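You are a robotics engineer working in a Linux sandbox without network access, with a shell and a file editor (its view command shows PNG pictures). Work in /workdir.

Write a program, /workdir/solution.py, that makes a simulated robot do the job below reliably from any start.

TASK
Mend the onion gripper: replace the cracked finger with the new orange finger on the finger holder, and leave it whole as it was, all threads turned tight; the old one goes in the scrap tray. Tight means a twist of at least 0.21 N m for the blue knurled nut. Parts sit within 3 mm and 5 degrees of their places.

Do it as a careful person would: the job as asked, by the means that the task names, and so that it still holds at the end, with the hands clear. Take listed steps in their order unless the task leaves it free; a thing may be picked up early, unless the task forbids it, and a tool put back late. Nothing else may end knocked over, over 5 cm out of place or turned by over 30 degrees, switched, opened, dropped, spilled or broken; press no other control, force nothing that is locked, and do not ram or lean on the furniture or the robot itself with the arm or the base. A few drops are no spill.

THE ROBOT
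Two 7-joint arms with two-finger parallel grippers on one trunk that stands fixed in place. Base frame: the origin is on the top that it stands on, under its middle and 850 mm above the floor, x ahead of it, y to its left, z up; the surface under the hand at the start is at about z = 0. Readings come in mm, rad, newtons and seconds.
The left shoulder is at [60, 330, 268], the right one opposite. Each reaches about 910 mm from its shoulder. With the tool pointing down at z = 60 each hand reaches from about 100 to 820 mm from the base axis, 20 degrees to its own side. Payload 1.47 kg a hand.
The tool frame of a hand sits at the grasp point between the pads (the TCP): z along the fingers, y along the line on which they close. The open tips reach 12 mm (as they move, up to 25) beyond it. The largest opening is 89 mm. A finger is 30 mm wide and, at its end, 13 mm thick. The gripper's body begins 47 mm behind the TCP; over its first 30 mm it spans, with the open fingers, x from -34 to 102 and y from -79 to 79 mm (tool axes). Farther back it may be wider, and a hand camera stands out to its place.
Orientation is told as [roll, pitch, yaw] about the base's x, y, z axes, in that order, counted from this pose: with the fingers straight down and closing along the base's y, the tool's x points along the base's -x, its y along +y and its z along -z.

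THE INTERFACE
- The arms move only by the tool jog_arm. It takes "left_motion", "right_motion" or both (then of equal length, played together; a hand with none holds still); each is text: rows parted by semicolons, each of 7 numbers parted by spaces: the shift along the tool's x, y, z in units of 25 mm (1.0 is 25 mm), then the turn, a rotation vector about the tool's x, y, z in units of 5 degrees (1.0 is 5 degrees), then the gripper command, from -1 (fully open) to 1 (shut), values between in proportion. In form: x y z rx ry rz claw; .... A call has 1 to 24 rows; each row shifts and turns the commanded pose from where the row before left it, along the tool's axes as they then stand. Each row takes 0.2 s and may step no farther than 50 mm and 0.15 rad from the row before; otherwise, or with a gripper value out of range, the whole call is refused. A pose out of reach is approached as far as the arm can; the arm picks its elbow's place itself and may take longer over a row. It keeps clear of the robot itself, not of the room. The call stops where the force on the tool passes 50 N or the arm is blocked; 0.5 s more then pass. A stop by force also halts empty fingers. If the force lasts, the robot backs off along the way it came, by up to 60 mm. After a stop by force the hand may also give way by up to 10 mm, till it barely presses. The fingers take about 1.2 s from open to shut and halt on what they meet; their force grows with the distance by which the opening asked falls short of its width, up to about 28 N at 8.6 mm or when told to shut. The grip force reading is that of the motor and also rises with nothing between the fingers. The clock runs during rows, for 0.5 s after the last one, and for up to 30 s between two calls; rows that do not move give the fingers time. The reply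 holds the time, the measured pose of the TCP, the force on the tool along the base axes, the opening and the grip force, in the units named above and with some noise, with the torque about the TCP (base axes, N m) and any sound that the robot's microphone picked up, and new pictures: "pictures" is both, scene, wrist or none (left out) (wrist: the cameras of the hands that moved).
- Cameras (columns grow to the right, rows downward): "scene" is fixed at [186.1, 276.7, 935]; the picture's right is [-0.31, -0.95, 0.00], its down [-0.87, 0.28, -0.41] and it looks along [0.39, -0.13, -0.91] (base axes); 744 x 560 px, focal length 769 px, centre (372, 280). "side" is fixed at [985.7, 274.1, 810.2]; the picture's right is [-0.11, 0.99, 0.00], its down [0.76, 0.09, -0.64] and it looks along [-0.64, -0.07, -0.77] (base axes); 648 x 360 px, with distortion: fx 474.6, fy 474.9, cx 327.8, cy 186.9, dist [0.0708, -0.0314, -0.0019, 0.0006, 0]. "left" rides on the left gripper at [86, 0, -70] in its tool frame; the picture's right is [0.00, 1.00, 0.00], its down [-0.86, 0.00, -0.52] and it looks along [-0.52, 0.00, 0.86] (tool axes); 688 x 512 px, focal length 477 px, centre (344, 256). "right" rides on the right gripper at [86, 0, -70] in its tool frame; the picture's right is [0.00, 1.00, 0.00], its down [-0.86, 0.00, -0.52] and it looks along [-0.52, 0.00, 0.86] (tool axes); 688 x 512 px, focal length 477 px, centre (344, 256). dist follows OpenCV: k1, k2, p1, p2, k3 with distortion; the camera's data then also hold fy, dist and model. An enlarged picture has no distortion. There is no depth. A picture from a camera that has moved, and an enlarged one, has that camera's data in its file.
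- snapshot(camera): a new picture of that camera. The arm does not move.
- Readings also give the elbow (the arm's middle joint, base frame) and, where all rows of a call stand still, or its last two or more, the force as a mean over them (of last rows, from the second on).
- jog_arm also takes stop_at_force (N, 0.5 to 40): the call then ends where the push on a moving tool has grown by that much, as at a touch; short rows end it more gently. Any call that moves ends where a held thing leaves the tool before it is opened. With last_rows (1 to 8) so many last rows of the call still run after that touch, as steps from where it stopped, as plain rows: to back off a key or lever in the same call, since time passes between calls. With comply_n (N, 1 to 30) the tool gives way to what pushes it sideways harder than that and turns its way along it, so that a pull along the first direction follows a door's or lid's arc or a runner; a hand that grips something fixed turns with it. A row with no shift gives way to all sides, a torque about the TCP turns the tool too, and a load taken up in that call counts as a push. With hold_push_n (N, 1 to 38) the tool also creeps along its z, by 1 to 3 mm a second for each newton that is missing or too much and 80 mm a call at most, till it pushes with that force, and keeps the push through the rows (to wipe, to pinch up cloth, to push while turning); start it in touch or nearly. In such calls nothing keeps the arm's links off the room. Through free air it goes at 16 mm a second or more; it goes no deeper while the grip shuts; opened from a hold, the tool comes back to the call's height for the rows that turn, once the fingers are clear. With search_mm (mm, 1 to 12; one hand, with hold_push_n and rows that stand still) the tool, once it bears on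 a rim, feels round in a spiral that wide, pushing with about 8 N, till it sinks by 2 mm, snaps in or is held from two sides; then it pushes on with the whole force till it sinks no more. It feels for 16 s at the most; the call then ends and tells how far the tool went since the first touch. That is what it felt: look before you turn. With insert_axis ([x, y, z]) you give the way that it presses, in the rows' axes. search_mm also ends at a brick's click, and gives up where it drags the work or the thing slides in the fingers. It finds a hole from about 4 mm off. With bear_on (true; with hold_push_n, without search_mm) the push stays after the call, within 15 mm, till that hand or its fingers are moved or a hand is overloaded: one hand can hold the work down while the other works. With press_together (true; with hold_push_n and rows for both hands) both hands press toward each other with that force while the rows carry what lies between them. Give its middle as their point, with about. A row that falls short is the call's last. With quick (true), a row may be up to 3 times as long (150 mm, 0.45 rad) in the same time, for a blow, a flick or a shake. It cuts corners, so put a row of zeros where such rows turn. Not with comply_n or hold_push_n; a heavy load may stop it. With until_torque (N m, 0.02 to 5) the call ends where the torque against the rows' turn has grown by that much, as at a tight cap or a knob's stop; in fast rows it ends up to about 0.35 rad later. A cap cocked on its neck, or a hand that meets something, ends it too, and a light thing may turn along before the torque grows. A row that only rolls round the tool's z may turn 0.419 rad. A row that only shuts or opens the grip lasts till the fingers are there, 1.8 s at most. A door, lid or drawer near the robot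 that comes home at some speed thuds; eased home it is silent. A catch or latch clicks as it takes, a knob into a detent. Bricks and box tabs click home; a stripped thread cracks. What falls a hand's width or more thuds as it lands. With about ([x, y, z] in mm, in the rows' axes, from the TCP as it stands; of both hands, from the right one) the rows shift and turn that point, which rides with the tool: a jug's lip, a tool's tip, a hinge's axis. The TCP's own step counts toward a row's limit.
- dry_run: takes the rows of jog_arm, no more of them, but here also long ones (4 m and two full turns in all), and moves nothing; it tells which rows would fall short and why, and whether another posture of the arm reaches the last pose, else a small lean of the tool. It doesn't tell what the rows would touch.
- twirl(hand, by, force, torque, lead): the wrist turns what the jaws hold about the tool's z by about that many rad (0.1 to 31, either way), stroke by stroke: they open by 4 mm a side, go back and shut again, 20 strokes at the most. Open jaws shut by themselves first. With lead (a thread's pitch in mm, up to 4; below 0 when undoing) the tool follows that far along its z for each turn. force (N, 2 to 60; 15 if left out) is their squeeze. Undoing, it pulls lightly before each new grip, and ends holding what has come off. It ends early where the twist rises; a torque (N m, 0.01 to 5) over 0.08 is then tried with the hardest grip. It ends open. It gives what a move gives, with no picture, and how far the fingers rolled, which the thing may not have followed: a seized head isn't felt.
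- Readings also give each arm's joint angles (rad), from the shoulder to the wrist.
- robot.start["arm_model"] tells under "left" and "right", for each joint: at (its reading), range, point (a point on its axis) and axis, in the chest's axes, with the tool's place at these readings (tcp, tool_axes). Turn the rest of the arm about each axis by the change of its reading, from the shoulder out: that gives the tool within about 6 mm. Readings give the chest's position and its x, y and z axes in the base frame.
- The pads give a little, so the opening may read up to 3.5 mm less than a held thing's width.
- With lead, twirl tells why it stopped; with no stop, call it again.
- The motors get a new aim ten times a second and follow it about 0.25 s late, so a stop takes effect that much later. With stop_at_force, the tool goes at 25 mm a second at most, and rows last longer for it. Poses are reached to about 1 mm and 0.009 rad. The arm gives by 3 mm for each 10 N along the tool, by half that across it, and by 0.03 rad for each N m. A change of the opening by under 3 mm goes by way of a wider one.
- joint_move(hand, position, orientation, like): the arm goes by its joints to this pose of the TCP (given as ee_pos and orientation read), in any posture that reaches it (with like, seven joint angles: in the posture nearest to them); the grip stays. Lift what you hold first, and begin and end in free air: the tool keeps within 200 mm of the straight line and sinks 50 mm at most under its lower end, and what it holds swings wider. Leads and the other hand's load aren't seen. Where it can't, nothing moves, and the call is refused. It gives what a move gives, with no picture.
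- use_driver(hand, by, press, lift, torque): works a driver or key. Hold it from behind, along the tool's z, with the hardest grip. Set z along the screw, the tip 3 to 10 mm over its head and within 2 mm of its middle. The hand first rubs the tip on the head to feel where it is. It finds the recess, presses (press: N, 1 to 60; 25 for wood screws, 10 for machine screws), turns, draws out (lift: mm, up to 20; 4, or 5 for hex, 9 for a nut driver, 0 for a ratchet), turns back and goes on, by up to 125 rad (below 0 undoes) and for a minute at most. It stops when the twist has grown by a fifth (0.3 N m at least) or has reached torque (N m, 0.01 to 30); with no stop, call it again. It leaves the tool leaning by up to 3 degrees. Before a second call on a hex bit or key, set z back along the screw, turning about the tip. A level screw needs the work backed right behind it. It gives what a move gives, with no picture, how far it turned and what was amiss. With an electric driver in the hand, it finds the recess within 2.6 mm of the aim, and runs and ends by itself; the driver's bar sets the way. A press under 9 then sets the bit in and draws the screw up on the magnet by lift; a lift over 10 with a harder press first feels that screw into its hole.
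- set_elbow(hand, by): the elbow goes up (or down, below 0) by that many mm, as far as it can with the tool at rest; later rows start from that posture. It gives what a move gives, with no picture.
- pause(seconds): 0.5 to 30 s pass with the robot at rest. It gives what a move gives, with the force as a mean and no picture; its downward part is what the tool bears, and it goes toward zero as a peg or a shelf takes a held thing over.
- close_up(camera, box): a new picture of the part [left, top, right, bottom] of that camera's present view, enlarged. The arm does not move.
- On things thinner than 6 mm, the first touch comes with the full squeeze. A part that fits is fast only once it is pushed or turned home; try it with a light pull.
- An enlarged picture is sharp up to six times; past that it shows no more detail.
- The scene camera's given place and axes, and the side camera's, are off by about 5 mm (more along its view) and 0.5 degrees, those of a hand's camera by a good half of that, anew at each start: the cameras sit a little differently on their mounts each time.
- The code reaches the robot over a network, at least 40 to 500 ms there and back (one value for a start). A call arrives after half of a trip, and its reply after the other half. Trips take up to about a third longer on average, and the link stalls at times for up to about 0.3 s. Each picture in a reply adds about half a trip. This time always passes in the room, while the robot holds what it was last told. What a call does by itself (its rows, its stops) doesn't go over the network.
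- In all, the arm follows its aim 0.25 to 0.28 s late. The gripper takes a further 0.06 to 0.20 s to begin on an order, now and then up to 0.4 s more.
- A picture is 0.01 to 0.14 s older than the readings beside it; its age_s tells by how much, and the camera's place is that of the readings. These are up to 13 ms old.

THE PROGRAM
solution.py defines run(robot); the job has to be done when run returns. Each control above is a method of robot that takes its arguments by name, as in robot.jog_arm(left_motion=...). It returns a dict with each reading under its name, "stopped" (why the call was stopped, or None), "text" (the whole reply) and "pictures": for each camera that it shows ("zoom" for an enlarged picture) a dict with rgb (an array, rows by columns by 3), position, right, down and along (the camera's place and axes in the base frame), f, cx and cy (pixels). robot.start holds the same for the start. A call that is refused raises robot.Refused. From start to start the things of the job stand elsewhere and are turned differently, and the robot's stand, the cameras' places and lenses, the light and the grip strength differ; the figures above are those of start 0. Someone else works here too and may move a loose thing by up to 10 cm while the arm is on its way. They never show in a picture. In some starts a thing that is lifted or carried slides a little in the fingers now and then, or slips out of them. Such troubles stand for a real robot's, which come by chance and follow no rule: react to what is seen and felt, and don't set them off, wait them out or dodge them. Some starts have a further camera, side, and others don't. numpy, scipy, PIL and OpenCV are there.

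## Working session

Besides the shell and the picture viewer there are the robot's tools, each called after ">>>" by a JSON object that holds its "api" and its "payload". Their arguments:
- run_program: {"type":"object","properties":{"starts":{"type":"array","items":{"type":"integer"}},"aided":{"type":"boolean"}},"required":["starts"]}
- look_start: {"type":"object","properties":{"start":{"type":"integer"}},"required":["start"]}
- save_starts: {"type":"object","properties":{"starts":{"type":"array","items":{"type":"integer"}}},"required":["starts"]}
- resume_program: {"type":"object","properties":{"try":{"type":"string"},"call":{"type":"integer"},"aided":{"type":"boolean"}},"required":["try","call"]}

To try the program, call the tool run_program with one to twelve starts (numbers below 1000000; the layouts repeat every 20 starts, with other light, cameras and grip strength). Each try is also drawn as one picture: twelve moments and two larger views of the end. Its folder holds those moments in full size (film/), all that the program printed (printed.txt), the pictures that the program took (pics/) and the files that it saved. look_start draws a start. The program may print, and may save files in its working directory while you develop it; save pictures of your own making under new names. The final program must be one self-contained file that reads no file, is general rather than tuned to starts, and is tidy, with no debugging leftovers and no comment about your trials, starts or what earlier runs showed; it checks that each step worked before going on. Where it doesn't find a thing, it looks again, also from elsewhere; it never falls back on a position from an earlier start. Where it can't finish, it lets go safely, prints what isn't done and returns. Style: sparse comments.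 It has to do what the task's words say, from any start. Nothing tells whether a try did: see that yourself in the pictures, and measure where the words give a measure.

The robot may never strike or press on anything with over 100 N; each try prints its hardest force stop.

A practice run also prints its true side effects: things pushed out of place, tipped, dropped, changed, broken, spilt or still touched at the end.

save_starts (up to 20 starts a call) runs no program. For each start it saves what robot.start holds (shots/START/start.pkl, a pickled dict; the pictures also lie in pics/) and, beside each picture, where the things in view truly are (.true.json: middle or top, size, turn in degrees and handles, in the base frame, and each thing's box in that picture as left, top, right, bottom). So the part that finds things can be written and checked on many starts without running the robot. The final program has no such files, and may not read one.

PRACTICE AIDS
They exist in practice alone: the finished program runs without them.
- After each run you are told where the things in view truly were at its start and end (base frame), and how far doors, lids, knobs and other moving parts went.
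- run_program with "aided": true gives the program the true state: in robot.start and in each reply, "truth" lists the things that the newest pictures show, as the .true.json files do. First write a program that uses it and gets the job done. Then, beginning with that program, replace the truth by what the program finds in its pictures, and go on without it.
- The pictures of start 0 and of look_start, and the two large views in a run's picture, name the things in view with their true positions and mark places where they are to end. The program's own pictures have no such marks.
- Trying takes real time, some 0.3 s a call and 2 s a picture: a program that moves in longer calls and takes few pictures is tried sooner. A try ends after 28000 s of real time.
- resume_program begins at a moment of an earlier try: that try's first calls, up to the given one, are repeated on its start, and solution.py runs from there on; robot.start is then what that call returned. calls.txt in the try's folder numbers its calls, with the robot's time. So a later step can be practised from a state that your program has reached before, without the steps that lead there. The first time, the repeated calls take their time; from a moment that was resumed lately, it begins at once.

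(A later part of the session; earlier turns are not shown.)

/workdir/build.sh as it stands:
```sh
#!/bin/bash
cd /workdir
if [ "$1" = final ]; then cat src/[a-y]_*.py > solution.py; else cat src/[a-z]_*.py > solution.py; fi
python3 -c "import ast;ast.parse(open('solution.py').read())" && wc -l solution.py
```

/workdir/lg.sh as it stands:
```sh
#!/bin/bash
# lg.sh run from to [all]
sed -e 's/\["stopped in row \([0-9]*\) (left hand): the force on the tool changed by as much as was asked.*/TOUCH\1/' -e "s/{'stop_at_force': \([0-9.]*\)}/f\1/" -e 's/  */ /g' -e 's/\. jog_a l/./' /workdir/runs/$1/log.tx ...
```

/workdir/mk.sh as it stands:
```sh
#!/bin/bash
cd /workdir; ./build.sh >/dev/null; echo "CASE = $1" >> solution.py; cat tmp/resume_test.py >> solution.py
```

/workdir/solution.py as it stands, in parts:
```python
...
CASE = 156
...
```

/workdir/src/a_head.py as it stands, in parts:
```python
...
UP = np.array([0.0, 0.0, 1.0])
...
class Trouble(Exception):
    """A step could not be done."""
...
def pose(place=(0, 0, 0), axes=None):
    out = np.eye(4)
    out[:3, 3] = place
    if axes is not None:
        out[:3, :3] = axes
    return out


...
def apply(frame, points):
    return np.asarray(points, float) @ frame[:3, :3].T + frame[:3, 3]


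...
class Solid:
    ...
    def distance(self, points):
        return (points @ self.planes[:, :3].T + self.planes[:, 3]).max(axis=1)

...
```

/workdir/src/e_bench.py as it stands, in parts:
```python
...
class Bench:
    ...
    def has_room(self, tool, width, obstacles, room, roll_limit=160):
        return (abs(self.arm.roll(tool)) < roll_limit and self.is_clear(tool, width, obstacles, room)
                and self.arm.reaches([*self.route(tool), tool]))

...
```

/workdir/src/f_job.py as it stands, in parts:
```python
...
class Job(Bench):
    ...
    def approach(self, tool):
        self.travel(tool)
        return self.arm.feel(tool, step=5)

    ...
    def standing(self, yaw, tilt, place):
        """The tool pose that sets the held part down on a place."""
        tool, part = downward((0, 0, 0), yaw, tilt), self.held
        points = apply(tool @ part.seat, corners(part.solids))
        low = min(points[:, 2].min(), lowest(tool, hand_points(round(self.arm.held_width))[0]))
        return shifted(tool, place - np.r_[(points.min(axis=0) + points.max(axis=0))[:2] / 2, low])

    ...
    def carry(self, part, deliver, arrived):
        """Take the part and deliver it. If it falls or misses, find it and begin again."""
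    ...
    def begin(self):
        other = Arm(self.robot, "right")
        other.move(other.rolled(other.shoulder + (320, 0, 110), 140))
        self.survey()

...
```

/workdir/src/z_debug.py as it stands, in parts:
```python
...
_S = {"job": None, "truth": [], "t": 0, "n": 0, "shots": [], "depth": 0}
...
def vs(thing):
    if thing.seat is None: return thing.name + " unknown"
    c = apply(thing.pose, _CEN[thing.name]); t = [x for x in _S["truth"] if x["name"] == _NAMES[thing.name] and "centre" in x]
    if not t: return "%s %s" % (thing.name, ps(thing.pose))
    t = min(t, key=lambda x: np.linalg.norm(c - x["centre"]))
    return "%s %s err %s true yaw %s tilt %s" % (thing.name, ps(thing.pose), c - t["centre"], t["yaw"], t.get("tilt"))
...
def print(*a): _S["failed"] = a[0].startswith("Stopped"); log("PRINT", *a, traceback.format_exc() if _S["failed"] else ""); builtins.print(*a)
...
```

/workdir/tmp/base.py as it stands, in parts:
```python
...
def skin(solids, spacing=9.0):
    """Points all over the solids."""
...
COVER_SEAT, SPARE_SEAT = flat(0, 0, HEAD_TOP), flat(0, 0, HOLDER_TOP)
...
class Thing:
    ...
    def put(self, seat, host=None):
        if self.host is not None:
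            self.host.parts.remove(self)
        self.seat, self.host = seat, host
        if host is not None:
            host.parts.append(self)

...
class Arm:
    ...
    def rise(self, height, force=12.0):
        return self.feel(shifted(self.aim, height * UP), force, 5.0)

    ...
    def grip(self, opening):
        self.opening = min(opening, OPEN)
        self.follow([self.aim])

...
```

```bash
cd /workdir && ./lg.sh 033_start156 0 70 170 | grep -v "dry:" | cut -c1-150 | head -60; ./mk.sh 147
```

```text
 196.6 #1 . [493.8, 358.6, 331.0] [ -0.1 -0.1 -91.1] F [-0.4, -0.4, 0.5] Tz 0.02 w 88.2 j6 1.4 j7 1.641 el 560 
 199.1 #3 . [555.9, 95.1, 351.9] [ -0.2 0.1 -120.7] F [-0.3, 0.5, -0.3] Tz 0.0 w 88.2 j6 1.6 j7 1.332 el 531 
 204.1 #5 . [555.7, 89.3, 347.1] [ 0. 0.1 83.9] F [0.1, -0.2, 0.1] Tz -0.01 w 88.2 j6 1.5 j7 -1.328 el 535 
 204.1 #6 > find nut
 206.9 #7 . [586.7, 314.0, 197.6] [ 0.2 0.3 118.7] F [0.1, 0.0, 0.5] Tz -0.02 w 88.2 j6 1.1 j7 -1.196 el 537 
 210.3 #9 . [604.5, 369.4, 202.9] [ 0. 0.3 -145.7] F [0.0, 0.2, -1.0] Tz 0.0 w 88.2 j6 1.2 j7 0.255 el 522 
 210.3 #10 measure share 0.00 False nut [569.0 349.0 0.0 y0 l0.0] err [-45. -15. 0.] true yaw -119.0 tilt 0
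 210.3 #10 > search nut
 214.2 #11 . [573.7, 437.7, 352.1] [ 0. 0.4 -82.9] F [-0.5, 0.0, 0.6] Tz 0.01 w 88.2 j6 1.6 j7 1.211 el 530 
 222.5 #13 . [618.5, 400.0, 202.8] [ 0. 0.2 -82.4] F [0.5, 0.3, 0.0] Tz 0.0 w 88.2 j6 1.3 j7 1.204 el 497 
 226.0 #15 . [657.5, 364.1, 200.5] [ -0.2 0.1 -177.3] F [0.1, 0.4, 0.1] Tz -0.07 w 88.2 j6 1.2 j7 -0.269 el 490 
 226.0 #16 measure share 0.62 False nut [617.9 360.8 17.4 y0 l180.0] err [ 3.9 -3.2 1.4] true yaw -119.0 tilt 0
 230.3 #17 . [656.6, 365.7, 200.5] [ -0.2 0.1 -177.1] F [-0.3, -0.3, 0.4] Tz -0.01 w 88.2 j6 1.2 j7 -0.269 el 491 
 233.7 #19 . [618.7, 323.3, 201.3] [ 0.1 0. 88.7] F [-0.4, 0.1, -0.4] Tz 0.0 w 88.2 j6 1.1 j7 -1.761 el 523 
 233.7 #20 measure share 0.63 False nut [617.5 361.9 0.1 y0 l0.0] err [ 3.5 -2.1 0.1] true yaw -119.0 tilt 0
 238.2 #21 . [527.4, 221.8, 199.7] [-0.3 -0.1 76.6] F [0.3, 0.4, -0.5] Tz -0.04 w 88.2 j6 1.0 j7 -1.618 el 556 
 241.6 #23 . [572.4, 256.4, 202.0] [ -0.1 0.2 171.4] F [0.8, 0.4, -0.5] Tz -0.01 w 88.2 j6 1.1 j7 -0.143 el 545 
 241.6 #24 measure share 0.18 False nut [541.9 255.3 15.4 y-120 l90.0] err [ -79. -104.7 7.4] true yaw -119.0 tilt 0
 241.6 #24 spot share 0.18 False nut [569.0 349.0 0.0 y0 l0.0] err [-45. -15. 0.] true yaw -119.0 tilt 0
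 246.8 #25 . [562.1, 261.0, 350.2] [ 0.1 -0.2 76.7] F [-0.8, -0.4, -0.1] Tz 0.01 w 88.2 j6 1.5 j7 -1.731 el 554 
 254.8 #27 . [614.0, 327.5, 201.8] [-0.2 0. 89.3] F [0.9, 0.0, 0.0] Tz -0.03 w 88.2 j6 1.1 j7 -1.756 el 528 
 258.4 #29 . [652.0, 370.5, 201.9] [ -0.1 0.1 -176.4] F [0.0, -0.9, -0.8] Tz -0.02 w 88.2 j6 1.3 j7 -0.316 el 486 
 258.4 #30 measure share 0.61 False nut [613.1 367.1 -0.5 y0 l0.0] err [-0.9 3.1 -0.5] true yaw -119.0 tilt 0
 261.6 #31 . [652.3, 371.7, 201.6] [ -0.1 0.2 -176.6] F [-0.8, -0.8, 0.1] Tz 0.03 w 88.2 j6 1.3 j7 -0.321 el 488 
 265.0 #33 . [614.4, 329.7, 202.0] [ 0. 0. 89.3] F [0.5, -0.3, -0.5] Tz 0.0 w 88.2 j6 1.1 j7 -1.761 el 527 
 265.0 #34 measure share 0.59 False nut [613.6 368.6 16.5 y0 l180.0] err [-0.4 4.6 0.5] true yaw -119.0 tilt 0
 269.9 #35 . [704.0, 338.0, 199.0] [ 0. -0.1 90.1] F [0.4, 0.1, 0.0] Tz 0.04 w 88.2 j6 1.3 j7 -1.803 el 458 
 273.5 #37 . [732.9, 380.1, 200.7] [ -0.2 0.3 -175.9] F [0.2, -0.6, -0.2] Tz -0.03 w 88.2 j6 1.5 j7 -0.271 el 410 
 273.5 #38 measure share 0.34 False nut [712.1 378.9 13.6 y-80 l90.0] err [90.3 13.5 5.6] true yaw -119.0 tilt 0
 273.5 #38 spot share 0.34 False nut [569.0 349.0 0.0 y0 l0.0] err [-45. -15. 0.] true yaw -119.0 tilt 0
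 279.2 #39 . [603.3, 231.5, 351.0] [ 0.4 0.1 -105.3] F [0.2, -0.2, 0.6] Tz -0.02 w 88.2 j6 1.6 j7 1.129 el 503 
 279.2 #40 spot share 0.00 False nut [569.0 349.0 0.0 y0 l0.0] err [-45. -15. 0.] true yaw -119.0 tilt 0
 289.0 #41 . [534.6, 80.6, 349.5] [-0.3 -0.1 71.5] F [-0.2, -0.3, -0.1] Tz -0.04 w 88.2 j6 1.5 j7 -1.552 el 538 
 290.0 #42 . [527.3, 67.9, 350.2] [-0.2 -0.2 55.7] F [-0.2, -0.4, -0.1] Tz -0.01 w 88.2 j6 1.5 j7 -1.794 el 538 
 296.6 #44 . [616.2, 327.4, 198.0] [ 0.4 0.1 89.5] F [-0.5, 0.0, 0.0] Tz -0.01 w 88.2 j6 1.2 j7 -1.845 el 511 
 300.0 #46 . [652.2, 370.4, 200.4] [ -0.1 -0.3 -176.2] F [-0.3, -0.2, 0.6] Tz 0.01 w 88.2 j6 1.3 j7 -0.394 el 469 
 300.0 #47 measure share 0.57 False nut [612.3 375.4 13.7 y-3 l90.0] err [-2.1 3.4 5.7] true yaw -119.0 tilt 0
 304.0 #48 . [651.6, 368.1, 200.1] [ -0.1 -0.3 -176.2] F [0.5, 0.6, -0.4] Tz 0.01 w 88.2 j6 1.3 j7 -0.391 el 468 
 307.4 #50 . [614.4, 325.1, 201.0] [ 0.1 -0.2 89.4] F [-1.0, -0.3, -0.2] Tz 0.0 w 88.2 j6 1.2 j7 -1.827 el 516 
 307.4 #51 measure share 0.61 False nut [605.5 357.1 13.9 y143 l90.0] err [-3.6 -0.6 5.9] true yaw -119.0 tilt 0
 311.9 #52 . [446.6, 483.7, 200.4] [ 0.1 0. 111.9] F [0.1, 0.7, 0.3] Tz 0.03 w 88.2 j6 1.1 j7 -1.297 el 554 
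 315.3 #54 . [466.0, 539.3, 200.5] [ -0.2 -0.4 -152.7] F [-0.6, -0.4, 0.6] Tz -0.01 w 88.2 j6 1.0 j7 0.021 el 559 
 315.3 #55 measure share 0.22 False nut [422.2 521.6 14.4 y80 l90.0] err [-183.9 156.2 6.4] true yaw -119.0 tilt 0
 315.3 #55 spot share 0.22 False nut [569.0 349.0 0.0 y0 l0.0] err [-45. -15. 0.] true yaw -119.0 tilt 0
 322.0 #56 . [540.5, 633.2, 349.8] [ -0.3 0.2 -62.6] F [0.5, -0.4, -0.4] Tz 0.03 w 88.2 j6 1.7 j7 1.187 el 502 
 330.4 #58 . [613.7, 409.8, 198.9] [ -0.3 0.3 -82. ] F [0.1, 0.3, -0.3] Tz 0.01 w 88.2 j6 1.2 j7 1.23 el 501 
 334.6 #60 . [658.1, 365.5, 203.6] [ 0.2 0. -176.3] F [0.9, 0.3, -0.6] Tz -0.01 w 88.2 j6 1.2 j7 -0.215 el 497 
 334.6 #61 measure share 0.58 False nut [623.1 358.8 15.2 y-142 l90.0] err [4.2 1.2 7.2] true yaw -119.0 tilt 0
 339.2 #62 . [659.5, 362.1, 199.9] [ 0.2 0. -176.8] F [-0.3, -1.0, -0.2] Tz -0.04 w 88.2 j6 1.2 j7 -0.22 el 494 
 342.6 #64 . [621.6, 321.5, 199.0] [-0.2 0.2 88.6] F [-1.7, -0.1, -0.2] Tz 0.04 w 88.2 j6 1.1 j7 -1.763 el 521 
 342.6 #65 measure share 0.61 False nut [619.4 359.3 16.4 y-0 l180.0] err [ 5.4 -4.7 0.4] true yaw -119.0 tilt 0
 342.6 #65 spot share 0.61 False nut [569.0 349.0 0.0 y0 l0.0] err [-45. -15. 0.] true yaw -119.0 tilt 0
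 347.3 #66 . [597.2, 464.8, 349.2] [ 0. 0. 99.] F [0.2, -1.2, -0.9] Tz -0.01 w 88.2 j6 1.6 j7 -1.833 el 529 
 355.2 #68 . [492.0, 740.0, 251.8] [ -0.1 -0.1 129.6] F [1.0, 0.2, -0.5] Tz 0.02 w 88.2 j6 1.7 j7 -2.157 el 426 ['left hand out of reach, approached a
 357.0 #69 . f4.0 [472.1, 723.7, 251.3] [ -0.2 0. 129.5] F [0.4, 0.9, -0.7] Tz -0.01 w 88.2 j6 1.6 j7 -2.206 el 433 
 358.0 #70 . [466.8, 752.2, 243.9] [ -0.1 0. 132.4] F [-0.4, 0.2, -0.6] Tz 0.0 w 88.2 j6 1.6 j7 -2.175 el 428 ['left hand out of reach, approached as 
```

>>> {"api": "resume_program", "payload": {"try": "032_start147", "call": 309, "aided": true}}

```text
start 147: the program ran to its end; ended at 611 s after 7 calls; force stops 0; side effects: grip cover on the floor; picture: runs/034_start147/film.png
truly, at the start (base frame, mm): onion gripper middle [514.0, 364.0, 77.0], turned 164.0 degrees; orange finger middle [510.0, 348.0, 76.0], turned 164.0 degrees; orange finger middle [552.0, 371.0, 76.0], turned -106.0 degrees; orange finger middle [486.0, 390.0, 76.0], turned -106.0 degrees; orange finger middle [511.0, 122.0, 62.0], turned 130.0 degrees; round cover middle [519.0, 381.0, 132.0], turned 164.0 degrees; blue knurled nut middle [519.0, 381.0, 149.0], turned 164.0 degrees; cracked finger middle [528.0, 413.0, 76.0], turned 164.0 degrees; grip scrap top [615.0, 29.0, 4.0], turned 97.0 degrees; finger holder middle [511.0, 122.0, 47.0], turned 130.0 degrees; onion middle [266.0, 496.0, 36.0], turned 0.0 degrees; onion middle [258.0, 417.0, 31.0], turned 0.0 degrees; scrap tray middle [615.0, 29.0, 13.0], turned 97.0 degrees; onion middle [250.0, 20.0, 31.0], turned 0.0 degrees; onion middle [124.0, 510.0, 33.0], turned 0.0 degrees
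truly, at the end (base frame, mm): onion gripper middle [615.0, 280.0, 77.0], turned 99.0 degrees; orange finger middle [599.0, 277.0, 76.0], turned 99.0 degrees; orange finger middle [637.0, 249.0, 76.0], turned -171.0 degrees; orange finger middle [626.0, 316.0, 76.0], turned -171.0 degrees; orange finger middle [511.0, 122.0, 62.0], turned 130.0 degrees; round cover middle [985.0, -77.0, -841.0], turned -174.0 degrees; blue knurled nut middle [571.0, 193.0, 8.0], turned 25.0 degrees; cracked finger middle [665.0, 287.0, 76.0], turned 99.0 degrees; grip scrap top [615.0, 29.0, 4.0], turned 97.0 degrees; finger holder middle [511.0, 122.0, 47.0], turned 130.0 degrees; onion middle [240.0, -310.0, 36.0], turned 0.0 degrees; scrap tray middle [615.0, 29.0, 13.0], turned 97.0 degrees; onion middle [258.0, 417.0, 31.0], turned 0.0 degrees
f.pose, corners(s for s in self.model() if s.tint))
                              ~~~~~~~^^^^^^^^^^^^^^^^^^^^^^^^^^^^^^^^^^^
  File "solution.py", line 164, in corners
    return np.vstack([s.points for s in solids])
           ~~~~~~~~~^^^^^^^^^^^^^^^^^^^^^^^^^^^^
    return _nx.concatenate(arrs, 0, dtype=dtype, casting=casting)
           ~~~~~~~~~~~~~~~^^^^^^^^^^^^^^^^^^^^^^^^^^^^^^^^^^^^^^^
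ValueError: need at least one array to concatenate
```

```bash
cd /workdir && cat > tmp/resume_test.py <<'EOF'

def _release(j, rng):
    arm, part, obstacles = j.arm, j.held, j.obstacles()
    for _ in range(3000):
        p = j.stand.pose[:3, 3] + np.r_[rng.uniform(-170, 170, 2), 0]
        d = min(s.distance(p[None] + UP)[0] for s in obstacles)
        near = np.argmin(np.linalg.norm(j.spots - p, axis=1))
        rim = j.margins[near] - 0.3 * np.linalg.norm(j.spots[near] - p)
        if not (-8 < d < 22 if part is j.nut else 10 < d < 45) or rim < (60 if part is j.nut else 85): continue
        for h in (18, 40, 60, 90):
            for yaw in rng.permutation(12) * 30:
                tool = j.standing(yaw, 0, p + h * UP)
                pts = apply(tool @ part.seat, skin(part.solids))
                if min(s.distance(pts).min() for s in obstacles) > 3 and j.has_room(tool, arm.held_width + 14, obstacles, 4):
                    j.approach(tool); part.put(part.fallen); arm.grip(arm.held_width + 14); arm.rise(25); arm.grip(60)
                    return
    raise Trouble("no release place")

def _run(robot):
    j = Job(robot); rng = np.random.default_rng(); j.begin()
    part = j.nut if rng.random() < CASE else j.new
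    j.new.homes = [(SPARE_SEAT, j.holder)]
    drags = []; d0 = Job.drag_out
    def spy_drag(self, q): r = d0(self, q); drags.append(r); return r
    Job.drag_out = spy_drag
    for k in range(5):
        n0 = _S["n"]
        try:
            j.carry(part, lambda: _release(j, rng), lambda q: released.append(1) or (q.host is None and state["done"])) if False else None
            state = []
            j.carry(part, lambda: (state.append(1), _release(j, rng)), lambda q: bool(state))
            builtins.print(k, "calls", _S["n"] - n0, "drags", drags, "-> now", vs(part)[:100]); drags.clear()
        except Trouble as e:
            builtins.print(k, "FAILED", e, "drags", drags, vs(part)[:100]); _S["failed"] = True
            return
EOF
sed -i '/if False else None/d' tmp/resume_test.py; ./mk.sh 0.65
```

```text
(no output)
```

>>> {"api": "run_program", "payload": {"starts": [1,7,16,2,5,19], "aided": true}}

```text
start 1: the program ran to its end; ended at 488 s after 137 calls; force stops 0; side effects: none; picture: runs/035_start1/film.png
truly, at the start (base frame, mm): onion gripper middle [456.0, 298.0, 77.0], turned 171.0 degrees; orange finger middle [454.0, 281.0, 76.0], turned 171.0 degrees; orange finger middle [493.0, 310.0, 76.0], turned -99.0 degrees; orange finger middle [425.0, 320.0, 76.0], turned -99.0 degrees; orange finger middle [475.0, 81.0, 62.0], turned 59.0 degrees; round cover middle [459.0, 315.0, 132.0], turned 172.0 degrees; blue knurled nut middle [459.0, 315.0, 149.0], turned 171.0 degrees; cracked finger middle [464.0, 348.0, 76.0], turned 171.0 degrees; grip scrap top [589.0, 128.0, 4.0], turned 89.0 degrees; finger holder middle [475.0, 81.0, 47.0], turned 59.0 degrees; scrap tray middle [589.0, 128.0, 13.0], turned 89.0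 degrees; onion middle [216.0, 446.0, 36.0], turned 0.0 degrees; onion middle [208.0, 367.0, 31.0], turned 0.0 degrees; onion middle [200.0, -30.0, 31.0], turned 0.0 degrees; onion middle [74.0, 460.0, 33.0], turned 0.0 degrees
truly, at the end (base frame, mm): onion gripper middle [456.0, 298.0, 77.0], turned 171.0 degrees; orange finger middle [454.0, 281.0, 76.0], turned 171.0 degrees; orange finger middle [493.0, 310.0, 76.0], turned -99.0 degrees; orange finger middle [425.0, 320.0, 76.0], turned -99.0 degrees; orange finger middle [534.0, 202.0, 48.0], turned 60.0 degrees; round cover middle [459.0, 315.0, 132.0], turned 172.0 degrees; blue knurled nut middle [459.0, 315.0, 149.0], turned 171.0 degrees; cracked finger middle [464.0, 348.0, 76.0], turned 171.0 degrees; grip scrap top [589.0, 128.0, 4.0], turned 89.0 degrees; finger holder middle [475.0, 81.0, 47.0], turned 59.0 degrees; scrap tray middle [589.0, 128.0, 13.0], turned 89.0 degrees; onion middle [190.0, -360.0, 36.0], turned 0.0 degrees
0 FAILED the new finger was not found drags [] new finger [507.2 216.9 9.9 y60 l84.0] err [-54.3  30.9 -41.5] true yaw 60.0 tilt 0

start 7: the program ran to its end; ended at 709 s after 349 calls; force stops 0; side effects: none; picture: runs/035_start7/film.png
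truly, at the start (base frame, mm): onion gripper middle [514.0, 364.0, 77.0], turned 164.0 degrees; orange finger middle [510.0, 348.0, 76.0], turned 164.0 degrees; orange finger middle [552.0, 371.0, 76.0], turned -106.0 degrees; orange finger middle [486.0, 390.0, 76.0], turned -106.0 degrees; orange finger middle [511.0, 122.0, 62.0], turned 130.0 degrees; round cover middle [519.0, 381.0, 132.0], turned 164.0 degrees; blue knurled nut middle [519.0, 381.0, 149.0], turned 164.0 degrees; cracked finger middle [528.0, 413.0, 76.0], turned 164.0 degrees; grip scrap top [615.0, 29.0, 4.0], turned 97.0 degrees; onion middle [266.0, 496.0, 36.0], turned 0.0 degrees; onion middle [258.0, 417.0, 31.0], turned 0.0 degrees; onion middle [124.0, 510.0, 33.0], turned 0.0 degrees; onion middle [250.0, 20.0, 31.0], turned 0.0 degrees; finger holder middle [511.0, 122.0, 47.0], turned 130.0 degrees
truly, at the end (base frame, mm): onion gripper middle [514.0, 364.0, 77.0], turned 164.0 degrees; orange finger middle [510.0, 348.0, 76.0], turned 164.0 degrees; orange finger middle [552.0, 371.0, 76.0], turned -106.0 degrees; orange finger middle [486.0, 390.0, 76.0], turned -106.0 degrees; orange finger middle [511.0, 122.0, 62.0], turned 130.0 degrees; round cover middle [518.0, 381.0, 133.0], turned 164.0 degrees; blue knurled nut middle [538.0, 253.0, 8.0], turned -132.0 degrees; cracked finger middle [528.0, 413.0, 76.0], turned 164.0 degrees; grip scrap top [615.0, 29.0, 4.0], turned 97.0 degrees; finger holder middle [511.0, 122.0, 47.0], turned 130.0 degrees; scrap tray middle [615.0, 29.0, 13.0], turned 97.0 degrees; onion middle [240.0, -310.0, 36.0], turned 0.0 degrees; onion middle [258.0, 417.0, 31.0], turned 0.0 degrees; onion middle [250.0, 20.0, 31.0], turned 0.0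 degrees; onion middle [266.0, 496.0, 36.0], turned 0.0 degrees
0 calls 88 drags [] -> now nut [528.4 251.8 0.0 y-148 l0.0] err [-0.6 -0.2  0. ] true yaw 135.0 tilt 0
Looking again: the nut slipped out of the jaws.
1 calls 49 drags [] -> now nut [612.3 302.8 0.0 y129 l0.0] err [-0.7 -0.2  0. ] true yaw 71.0 tilt 0
2 calls 58 drags [] -> now nut [544.5 237.2 15.5 y-30 l180.0] err [-0.5 -0.8 -0.5] true yaw 35.0 tilt 180
3 calls 81 drags [] -> now nut [542.3 265.0 0.0 y-150 l0.0] err [-0.7  0.  -0. ] true yaw 127.0 tilt 0
4 calls 55 drags [] -> now nut [536.9 252.7 0.0 y-60 l0.0] err [-1.1 -0.3  0. ] true yaw -132.0 tilt 0

start 16: the program ran to its end; ended at 732 s after 356 calls; force stops 0; side effects: none; picture: runs/035_start16/film.png
truly, at the start (base frame, mm): onion gripper middle [497.0, 342.0, 77.0], turned 179.0 degrees; orange finger middle [497.0, 325.0, 76.0], turned 179.0 degrees; orange finger middle [531.0, 359.0, 76.0], turned -90.0 degrees; orange finger middle [463.0, 359.0, 76.0], turned -91.0 degrees; orange finger middle [525.0, 116.0, 62.0], turned 121.0 degrees; round cover middle [497.0, 359.0, 132.0], turned 179.0 degrees; blue knurled nut middle [497.0, 359.0, 149.0], turned 179.0 degrees; cracked finger middle [497.0, 393.0, 76.0], turned 179.0 degrees; grip scrap top [643.0, 70.0, 4.0], turned 89.0 degrees; onion middle [266.0, 496.0, 36.0], turned 0.0 degrees; onion middle [258.0, 417.0, 31.0], turned 0.0 degrees; onion middle [250.0, 20.0, 31.0], turned 0.0 degrees; finger holder middle [525.0, 116.0, 47.0], turned 121.0 degrees; onion middle [124.0, 510.0, 33.0], turned 0.0 degrees
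truly, at the end (base frame, mm): onion gripper middle [497.0, 342.0, 77.0], turned 179.0 degrees; orange finger middle [497.0, 325.0, 76.0], turned 179.0 degrees; orange finger middle [531.0, 359.0, 76.0], turned -90.0 degrees; orange finger middle [463.0, 359.0, 76.0], turned -91.0 degrees; orange finger middle [525.0, 116.0, 62.0], turned 121.0 degrees; round cover middle [497.0, 359.0, 133.0], turned 179.0 degrees; blue knurled nut middle [597.0, 265.0, 8.0], turned -166.0 degrees; cracked finger middle [497.0, 393.0, 76.0], turned 179.0 degrees; grip scrap top [643.0, 70.0, 4.0], turned 89.0 degrees; finger holder middle [525.0, 116.0, 47.0], turned 121.0 degrees; scrap tray middle [643.0, 70.0, 13.0], turned 89.0 degrees; onion middle [240.0, -310.0, 36.0], turned 0.0 degrees; onion middle [258.0, 417.0, 31.0], turned 0.0 degrees
0 calls 96 drags [] -> now nut [440.3 225.6 15.5 y-83 l180.0] err [ 0.3 -0.4 -0.5] true yaw 171.0 tilt 180
1 calls 80 drags [] -> now nut [577.3 365.2 0.0 y0 l0.0] err [ 0.3 -0.8  0. ] true yaw 105.0 tilt 0
2 calls 66 drags [] -> now nut [575.4 298.9 4.3 y60 l0.0] err [ 1.4 -0.1  1.3] true yaw 138.0 tilt 28
3 calls 48 drags [] -> now nut [573.1 257.1 0.0 y180 l0.0] err [ 0.1 -0.9  0. ] true yaw -108.0 tilt 0
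Looking again: the nut slipped out of the jaws.
4 calls 48 drags [] -> now nut [597.7 264.5 15.5 y-180 l180.0] err [ 0.7 -0.5 -0.5] true yaw -166.0 tilt 180

start 2: the program ran to its end; ended at 657 s after 264 calls; force stops 0; side effects: grip nut on the floor; picture: runs/035_start2/film.png
truly, at the start (base frame, mm): onion gripper middle [480.0, 361.0, 77.0], turned -177.0 degrees; orange finger middle [481.0, 345.0, 76.0], turned -177.0 degrees; orange finger middle [513.0, 381.0, 76.0], turned -87.0 degrees; orange finger middle [445.0, 377.0, 76.0], turned -87.0 degrees; orange finger middle [583.0, 193.0, 62.0], turned 51.0 degrees; round cover middle [479.0, 379.0, 132.0], turned -177.0 degrees; blue knurled nut middle [479.0, 379.0, 149.0], turned -177.0 degrees; cracked finger middle [477.0, 412.0, 76.0], turned -177.0 degrees; grip scrap top [620.0, 353.0, 4.0], turned 95.0 degrees; onion middle [266.0, 496.0, 36.0], turned 0.0 degrees; onion middle [258.0, 417.0, 31.0], turned 0.0 degrees; onion middle [250.0, 20.0, 31.0], turned 0.0 degrees; onion middle [124.0, 510.0, 33.0], turned 0.0 degrees
truly, at the end (base frame, mm): onion gripper middle [480.0, 361.0, 77.0], turned -177.0 degrees; orange finger middle [481.0, 345.0, 76.0], turned -177.0 degrees; orange finger middle [513.0, 381.0, 76.0], turned -87.0 degrees; orange finger middle [445.0, 377.0, 76.0], turned -87.0 degrees; orange finger middle [583.0, 193.0, 62.0], turned 51.0 degrees; round cover middle [479.0, 379.0, 133.0], turned -176.0 degrees; blue knurled nut middle [590.0, 572.0, -842.0], turned -140.0 degrees; cracked finger middle [477.0, 413.0, 76.0], turned -177.0 degrees; grip scrap top [620.0, 353.0, 4.0], turned 95.0 degrees; onion middle [240.0, -310.0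, 36.0], turned 0.0 degrees; onion middle [250.0, 20.0, 31.0], turned 0.0 degrees
0 calls 95 drags [] -> now nut [520.0 195.1 15.5 y48 l180.0] err [-0.   0.1 -0.5] true yaw -79.0 tilt 180
1 FAILED the nut was not found drags [] nut [593.5 431.1 0.0 y30 l0.0] err [   3.5 -140.9  850. ] true yaw -140.0 tilt 180

start 5: the program ran to its end; ended at 583 s after 294 calls; force stops 0; side effects: none; picture: runs/035_start5/film.png
truly, at the start (base frame, mm): onion gripper middle [573.0, 380.0, 77.0], turned 177.0 degrees; orange finger middle [572.0, 363.0, 76.0], turned 177.0 degrees; orange finger middle [608.0, 395.0, 76.0], turned -93.0 degrees; orange finger middle [540.0, 399.0, 76.0], turned -93.0 degrees; orange finger middle [518.0, 140.0, 62.0], turned 69.0 degrees; round cover middle [574.0, 397.0, 132.0], turned 177.0 degrees; blue knurled nut middle [574.0, 397.0, 149.0], turned 177.0 degrees; cracked finger middle [576.0, 431.0, 76.0], turned 177.0 degrees; grip scrap top [640.0, 142.0, 4.0], turned 84.0 degrees; onion middle [266.0, 496.0, 36.0], turned 0.0 degrees; onion middle [258.0, 417.0, 31.0], turned 0.0 degrees; onion middle [250.0, 20.0, 31.0], turned 0.0 degrees; finger holder middle [518.0, 140.0, 47.0], turned 69.0 degrees
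truly, at the end (base frame, mm): onion gripper middle [573.0, 380.0, 77.0], turned 177.0 degrees; orange finger middle [572.0, 364.0, 76.0], turned 177.0 degrees; orange finger middle [608.0, 396.0, 76.0], turned -93.0 degrees; orange finger middle [540.0, 399.0, 76.0], turned -93.0 degrees; orange finger middle [518.0, 140.0, 62.0], turned 69.0 degrees; round cover middle [573.0, 398.0, 133.0], turned 177.0 degrees; blue knurled nut middle [596.0, 237.0, 8.0], turned -92.0 degrees; cracked finger middle [575.0, 431.0, 76.0], turned 177.0 degrees; grip scrap top [640.0, 142.0, 4.0], turned 84.0 degrees; scrap tray middle [640.0, 142.0, 13.0], turned 84.0 degrees; finger holder middle [518.0, 140.0, 47.0], turned 69.0 degrees; onion middle [240.0, -310.0, 36.0], turned 0.0 degrees
0 calls 91 drags [] -> now nut [514.9 297.6 0.0 y176 l0.0] err [-0.1  0.6  0. ] true yaw 75.0 tilt 0
Looking again: the nut slipped out of the jaws.
1 calls 82 drags [] -> now nut [594.4 231.5 0.0 y60 l0.0] err [0.4 0.5 0. ] true yaw -36.0 tilt 0
2 calls 29 drags [] -> now nut [480.7 319.7 14.4 y-154 l90.0] err [-0.8  0.9 -0.6] true yaw -152.0 tilt 90
3 calls 51 drags [] -> now nut [486.5 292.9 0.0 y-150 l0.0] err [-0.5 -0.1  0. ] true yaw 89.0 tilt 0
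4 calls 23 drags [] -> now nut [595.3 238.0 0.0 y30 l0.0] err [-0.7  1.  -0. ] true yaw -92.0 tilt 0

start 19: the program ran to its end; ended at 405 s after 84 calls; force stops 1, the hardest at 63 N; side effects: none; picture: runs/035_start19/film.png
truly, at the start (base frame, mm): onion gripper middle [422.0, 357.0, 77.0], turned -169.0 degrees; orange finger middle [425.0, 341.0, 76.0], turned -169.0 degrees; orange finger middle [452.0, 381.0, 76.0], turned -79.0 degrees; orange finger middle [385.0, 368.0, 76.0], turned -79.0 degrees; orange finger middle [449.0, 221.0, 62.0], turned 104.0 degrees; round cover middle [418.0, 375.0, 132.0], turned -170.0 degrees; blue knurled nut middle [418.0, 375.0, 149.0], turned -169.0 degrees; cracked finger middle [412.0, 408.0, 76.0], turned -169.0 degrees; grip scrap top [561.0, 5.0, 4.0], turned 119.0 degrees; finger holder middle [449.0, 221.0, 47.0], turned 104.0 degrees; onion middle [200.0, 20.0, 31.0], turned 0.0 degrees; scrap tray middle [561.0, 5.0, 13.0], turned 119.0 degrees; onion middle [216.0, 496.0, 36.0], turned 0.0 degrees; onion middle [208.0, 417.0, 31.0], turned 0.0 degrees
truly, at the end (base frame, mm): onion gripper middle [422.0, 357.0, 77.0], turned -169.0 degrees; orange finger middle [425.0, 341.0, 76.0], turned -169.0 degrees; orange finger middle [452.0, 381.0, 76.0], turned -79.0 degrees; orange finger middle [385.0, 368.0, 76.0], turned -79.0 degrees; orange finger middle [509.0, 228.0, 48.0], turned 148.0 degrees; round cover middle [418.0, 375.0, 132.0], turned -170.0 degrees; blue knurled nut middle [418.0, 375.0, 149.0], turned -169.0 degrees; cracked finger middle [412.0, 408.0, 76.0], turned -169.0 degrees; grip scrap top [561.0, 5.0, 4.0], turned 119.0 degrees; onion middle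 [190.0, -310.0, 36.0], turned 0.0 degrees; onion middle [200.0, 20.0, 31.0], turned 0.0 degrees
0 FAILED the new finger was not found drags [] new finger [494.3 201.4 9.9 y150 l84.0] err [-30.8 -54.1 -41.5] true yaw 148.0 tilt 0
```

```bash
cd /workdir && grep -n -B9 -A3 "passed\|50 N\|overload\|backed off" runs/035_start19/log.txt | sed -e 's/  */ /g' | cut -c1-260 | head -30; for s in 7 16 5; do echo == $s; grep -B6 "slipped" runs/035_start$s/log.txt | sed -e 's/  */ /g' | cut -c1-190; done
```

```text
75- 339.6 #75 . jog_a l [292.4, 125.6, 352.5] [ 0.2 -0.2 69.9] F [0.4, 0.3, -1.0] Tz -0.01 w 60.2 j6 1.6 j7 -0.703 el 506 
76- 341.2 #76 . jog_a l [278.4, 102.2, 350.2] [-0.3 -0.1 38.5] F [-0.7, -0.5, -0.7] Tz 0.03 w 60.2 j6 1.7 j7 -1.11 el 495 
77- 341.2 #77 spot share 0.51 False new finger [494.3 201.4 9.9 y150 l84.0] err [-30.8 -54.1 -41.5] true yaw 148.0 tilt 0
78- 363.3 #78 . jog_a l [485.0, -104.6, 350.5] [ 0.4 0.1 -140.3] F [-0.4, -0.3, 0.9] Tz 0.0 w 60.2 j6 1.7 j7 1.223 el 470 
79- 363.3 #79 spot share 0.00 False new finger [494.3 201.4 9.9 y150 l84.0] err [-30.8 -54.1 -41.5] true yaw 148.0 tilt 0
80- 383.6 #80 . jog_a l [372.0, -190.7, 350.7] [-0.3 -0.4 40.2] F [1.6, 0.8, 0.0] Tz 0.01 w 60.2 j6 1.7 j7 -1.552 el 483 
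81- 384.9 #81 . jog_a l [362.1, -199.1, 349.8] [-0.2 -0.4 24.9] F [-0.1, 1.1, -0.8] Tz 0.01 w 60.2 j6 1.7 j7 -1.792 el 484 
82- 384.9 #82 spot share 0.55 False new finger [494.3 201.4 9.9 y150 l84.0] err [-30.8 -54.1 -41.5] true yaw 148.0 tilt 0
83- 402.4 #83 . jog_a l [362.0, -199.2, 350.1] [-0.2 -0.4 25. ] F [0.5, -0.5, 0.6] Tz 0.02 w 88.9 j6 1.7 j7 -1.791 el 484 
84: 405.1 #84 . jog_a l [355.1, -199.5, 363.2] [-7.8 0.2 67.5] F [-2.6, 0.1, -1.9] Tz 0.02 w 88.9 j6 1.5 j7 -1.051 el 508 ['stops so far: 1, the hardest at 63 N', 'stopped in row 10 (right hand): the force on the tool passed its limit at 63 N (the readings are
85- 405.1 #84 Traceback (most recent call last):
86- File "solution.py", line 1469, in run
87- j.look_from(np.r_[here[:2], 350] + 90 * j.arm.rolled(here, roll)[:3, 0], roll)
88- ~~~~~~~~~~~^^^^^^^^^^^^^^^^^^^^^^^^^^^^^^^^^^^^^^^^^^^^^^^^^^^^^^^^^^^^^^^^^^^
89- File "solution.py", line 827, in look_from
90- self.travel(self.arm.rolled(self.arm.within_reach(np.asarray(place, float)), np.clip(roll, -155, 155)))
91- ~~~~~~~~~~~^^^^^^^^^^^^^^^^^^^^^^^^^^^^^^^^^^^^^^^^^^^^^^^^^^^^^^^^^^^^^^^^^^^^^^^^^^^^^^^^^^^^^^^^^^^^
92- File "solution.py", line 819, in travel
93- arm.move(up, over, step=step)
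94- ~~~~~~~~^^^^^^^^^^^^^^^^^^^^^
95- File "solution.py", line 682, in move
96- raise Trouble(f"the arm was stopped: {self.reply['stopped']}")
97:<run_path>.Trouble: the arm was stopped: stopped in row 10 (right hand): the force on the tool passed its limit at 63 N (the readings are from after the stop) (hand on the other arm); the commanded pose is now the measured one
98-
== 7
 220.1 #116 . jog_a l {'stop_at_force': 4.0} [522.2, 246.7, 30.9] [ 0. 25. -138.1] F [0.6, 0.2, 0.6] Tz 0.0 w 43.1 j6 0.5 j7 1.981 el 531 
 221.3 #117 . jog_a l [522.1, 246.7, 31.1] [ 0. 25. -138.1] F [-0.7, -0.7, -0.6] Tz 0.03 w 30.1 j6 0.5 j7 1.981 el 531 
 224.5 #118 . jog_a l {'stop_at_force': 12} [506.1, 233.1, 80.7] [ 0. 25. -138.1] F [0.6, 0.8, 0.4] Tz 0.02 w 30.1 j6 0.6 j7 1.812 el 551 
 224.5 #118 > set_aside
 224.5 #119 check_hold share 0.80 held [5.3 -0.1 -31.4 y-11 l25.0] nut [512.4 238.9 50.0 y-148 l0.0] err [-0.6 -0.1 -0. ] true yaw 135.0 tilt 0
 230.1 #121 . jog_a l [527.4, 227.2, 205.1] [ -0.2 25.1 163.2] F [-0.3, -0.3, 0.2] Tz -0.01 w 0.0 j6 0.4 j7 -0.154 el 567 ['heard: thud', 'stopped in row 22 (left hand): the held thing left 
 230.1 #121 PRINT Looking again: the nut slipped out of the jaws. 
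== 16
 646.4 #318 . jog_a l {'stop_at_force': 4.0} [573.6, 246.2, 31.2] [ 0. -22.3 100.3] F [0.4, -0.9, -0.1] Tz -0.02 w 43.7 j6 0.9 j7 -1.059 el 476 
 647.9 #319 . jog_a l [573.8, 246.3, 31.5] [ -0.1 -22.2 100.3] F [0.3, -0.2, 0.4] Tz 0.02 w 30.1 j6 0.9 j7 -1.059 el 476 
 651.0 #320 . jog_a l {'stop_at_force': 12} [577.4, 228.3, 82.0] [ -0.1 -22.2 100.3] F [-0.2, 0.4, 0.2] Tz 0.01 w 30.1 j6 1.0 j7 -1.059 el 493 
 651.0 #320 > set_aside
 651.0 #321 check_hold share 0.89 held [-0.9 -0.6 -33.2 y80 l22.2] nut [576.0 239.9 50.9 y180 l0.0] err [-0. 0.9 -0.1] true yaw -108.0 tilt 0
 656.9 #323 . jog_a l [582.0, 222.0, 205.5] [ -0.4 -22.3 165.8] F [0.4, 1.2, 1.2] Tz 0.04 w 0.0 j6 1.7 j7 -0.255 el 470 ['heard: thud', 'stopped in row 23 (left hand): the held thing left th
 656.9 #323 PRINT Looking again: the nut slipped out of the jaws. 
== 5
 236.9 #131 refit share 1.00 True nut [515.1 297.5 0.0 y176 l0.0] err [0.1 0.5 0. ] true yaw 75.0 tilt 0
 239.4 #132 . jog_a l {'stop_at_force': 4.0} [494.1, 283.7, 45.7] [ -0.1 40. -143.8] F [0.7, -0.8, 0.9] Tz -0.01 w 37.2 j6 0.4 j7 2.426 el 546 
 240.8 #133 . jog_a l {'stop_at_force': 4.0} [501.3, 286.7, 34.6] [ -0.1 40. -143.8] F [-0.1, -0.6, 0.2] Tz 0.03 w 37.2 j6 0.4 j7 2.478 el 540 
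 241.8 #134 . jog_a l {'stop_at_force': 4.0} [503.9, 288.0, 30.8] [ -0.1 40. -143.8] F [-0.7, -0.8, 1.8] Tz 0.05 w 37.2 j6 0.4 j7 2.496 el 534 
 243.2 #135 . jog_a l [502.2, 290.3, 30.8] [ -0.4 40. -143.7] F [-4.3, 0.0, 4.6] Tz 0.1 w 29.4 j6 0.4 j7 2.491 el 535 
 245.9 #136 . jog_a l {'stop_at_force': 12} [485.9, 274.8, 62.9] [ -0.1 40. -143.8] F [0.5, -0.7, 0.1] Tz -0.02 w 0.0 j6 0.5 j7 2.337 el 554 ['stopped in row 11 (left hand): the held thing l
 245.9 #136 PRINT Looking again: the nut slipped out of the jaws. 
```

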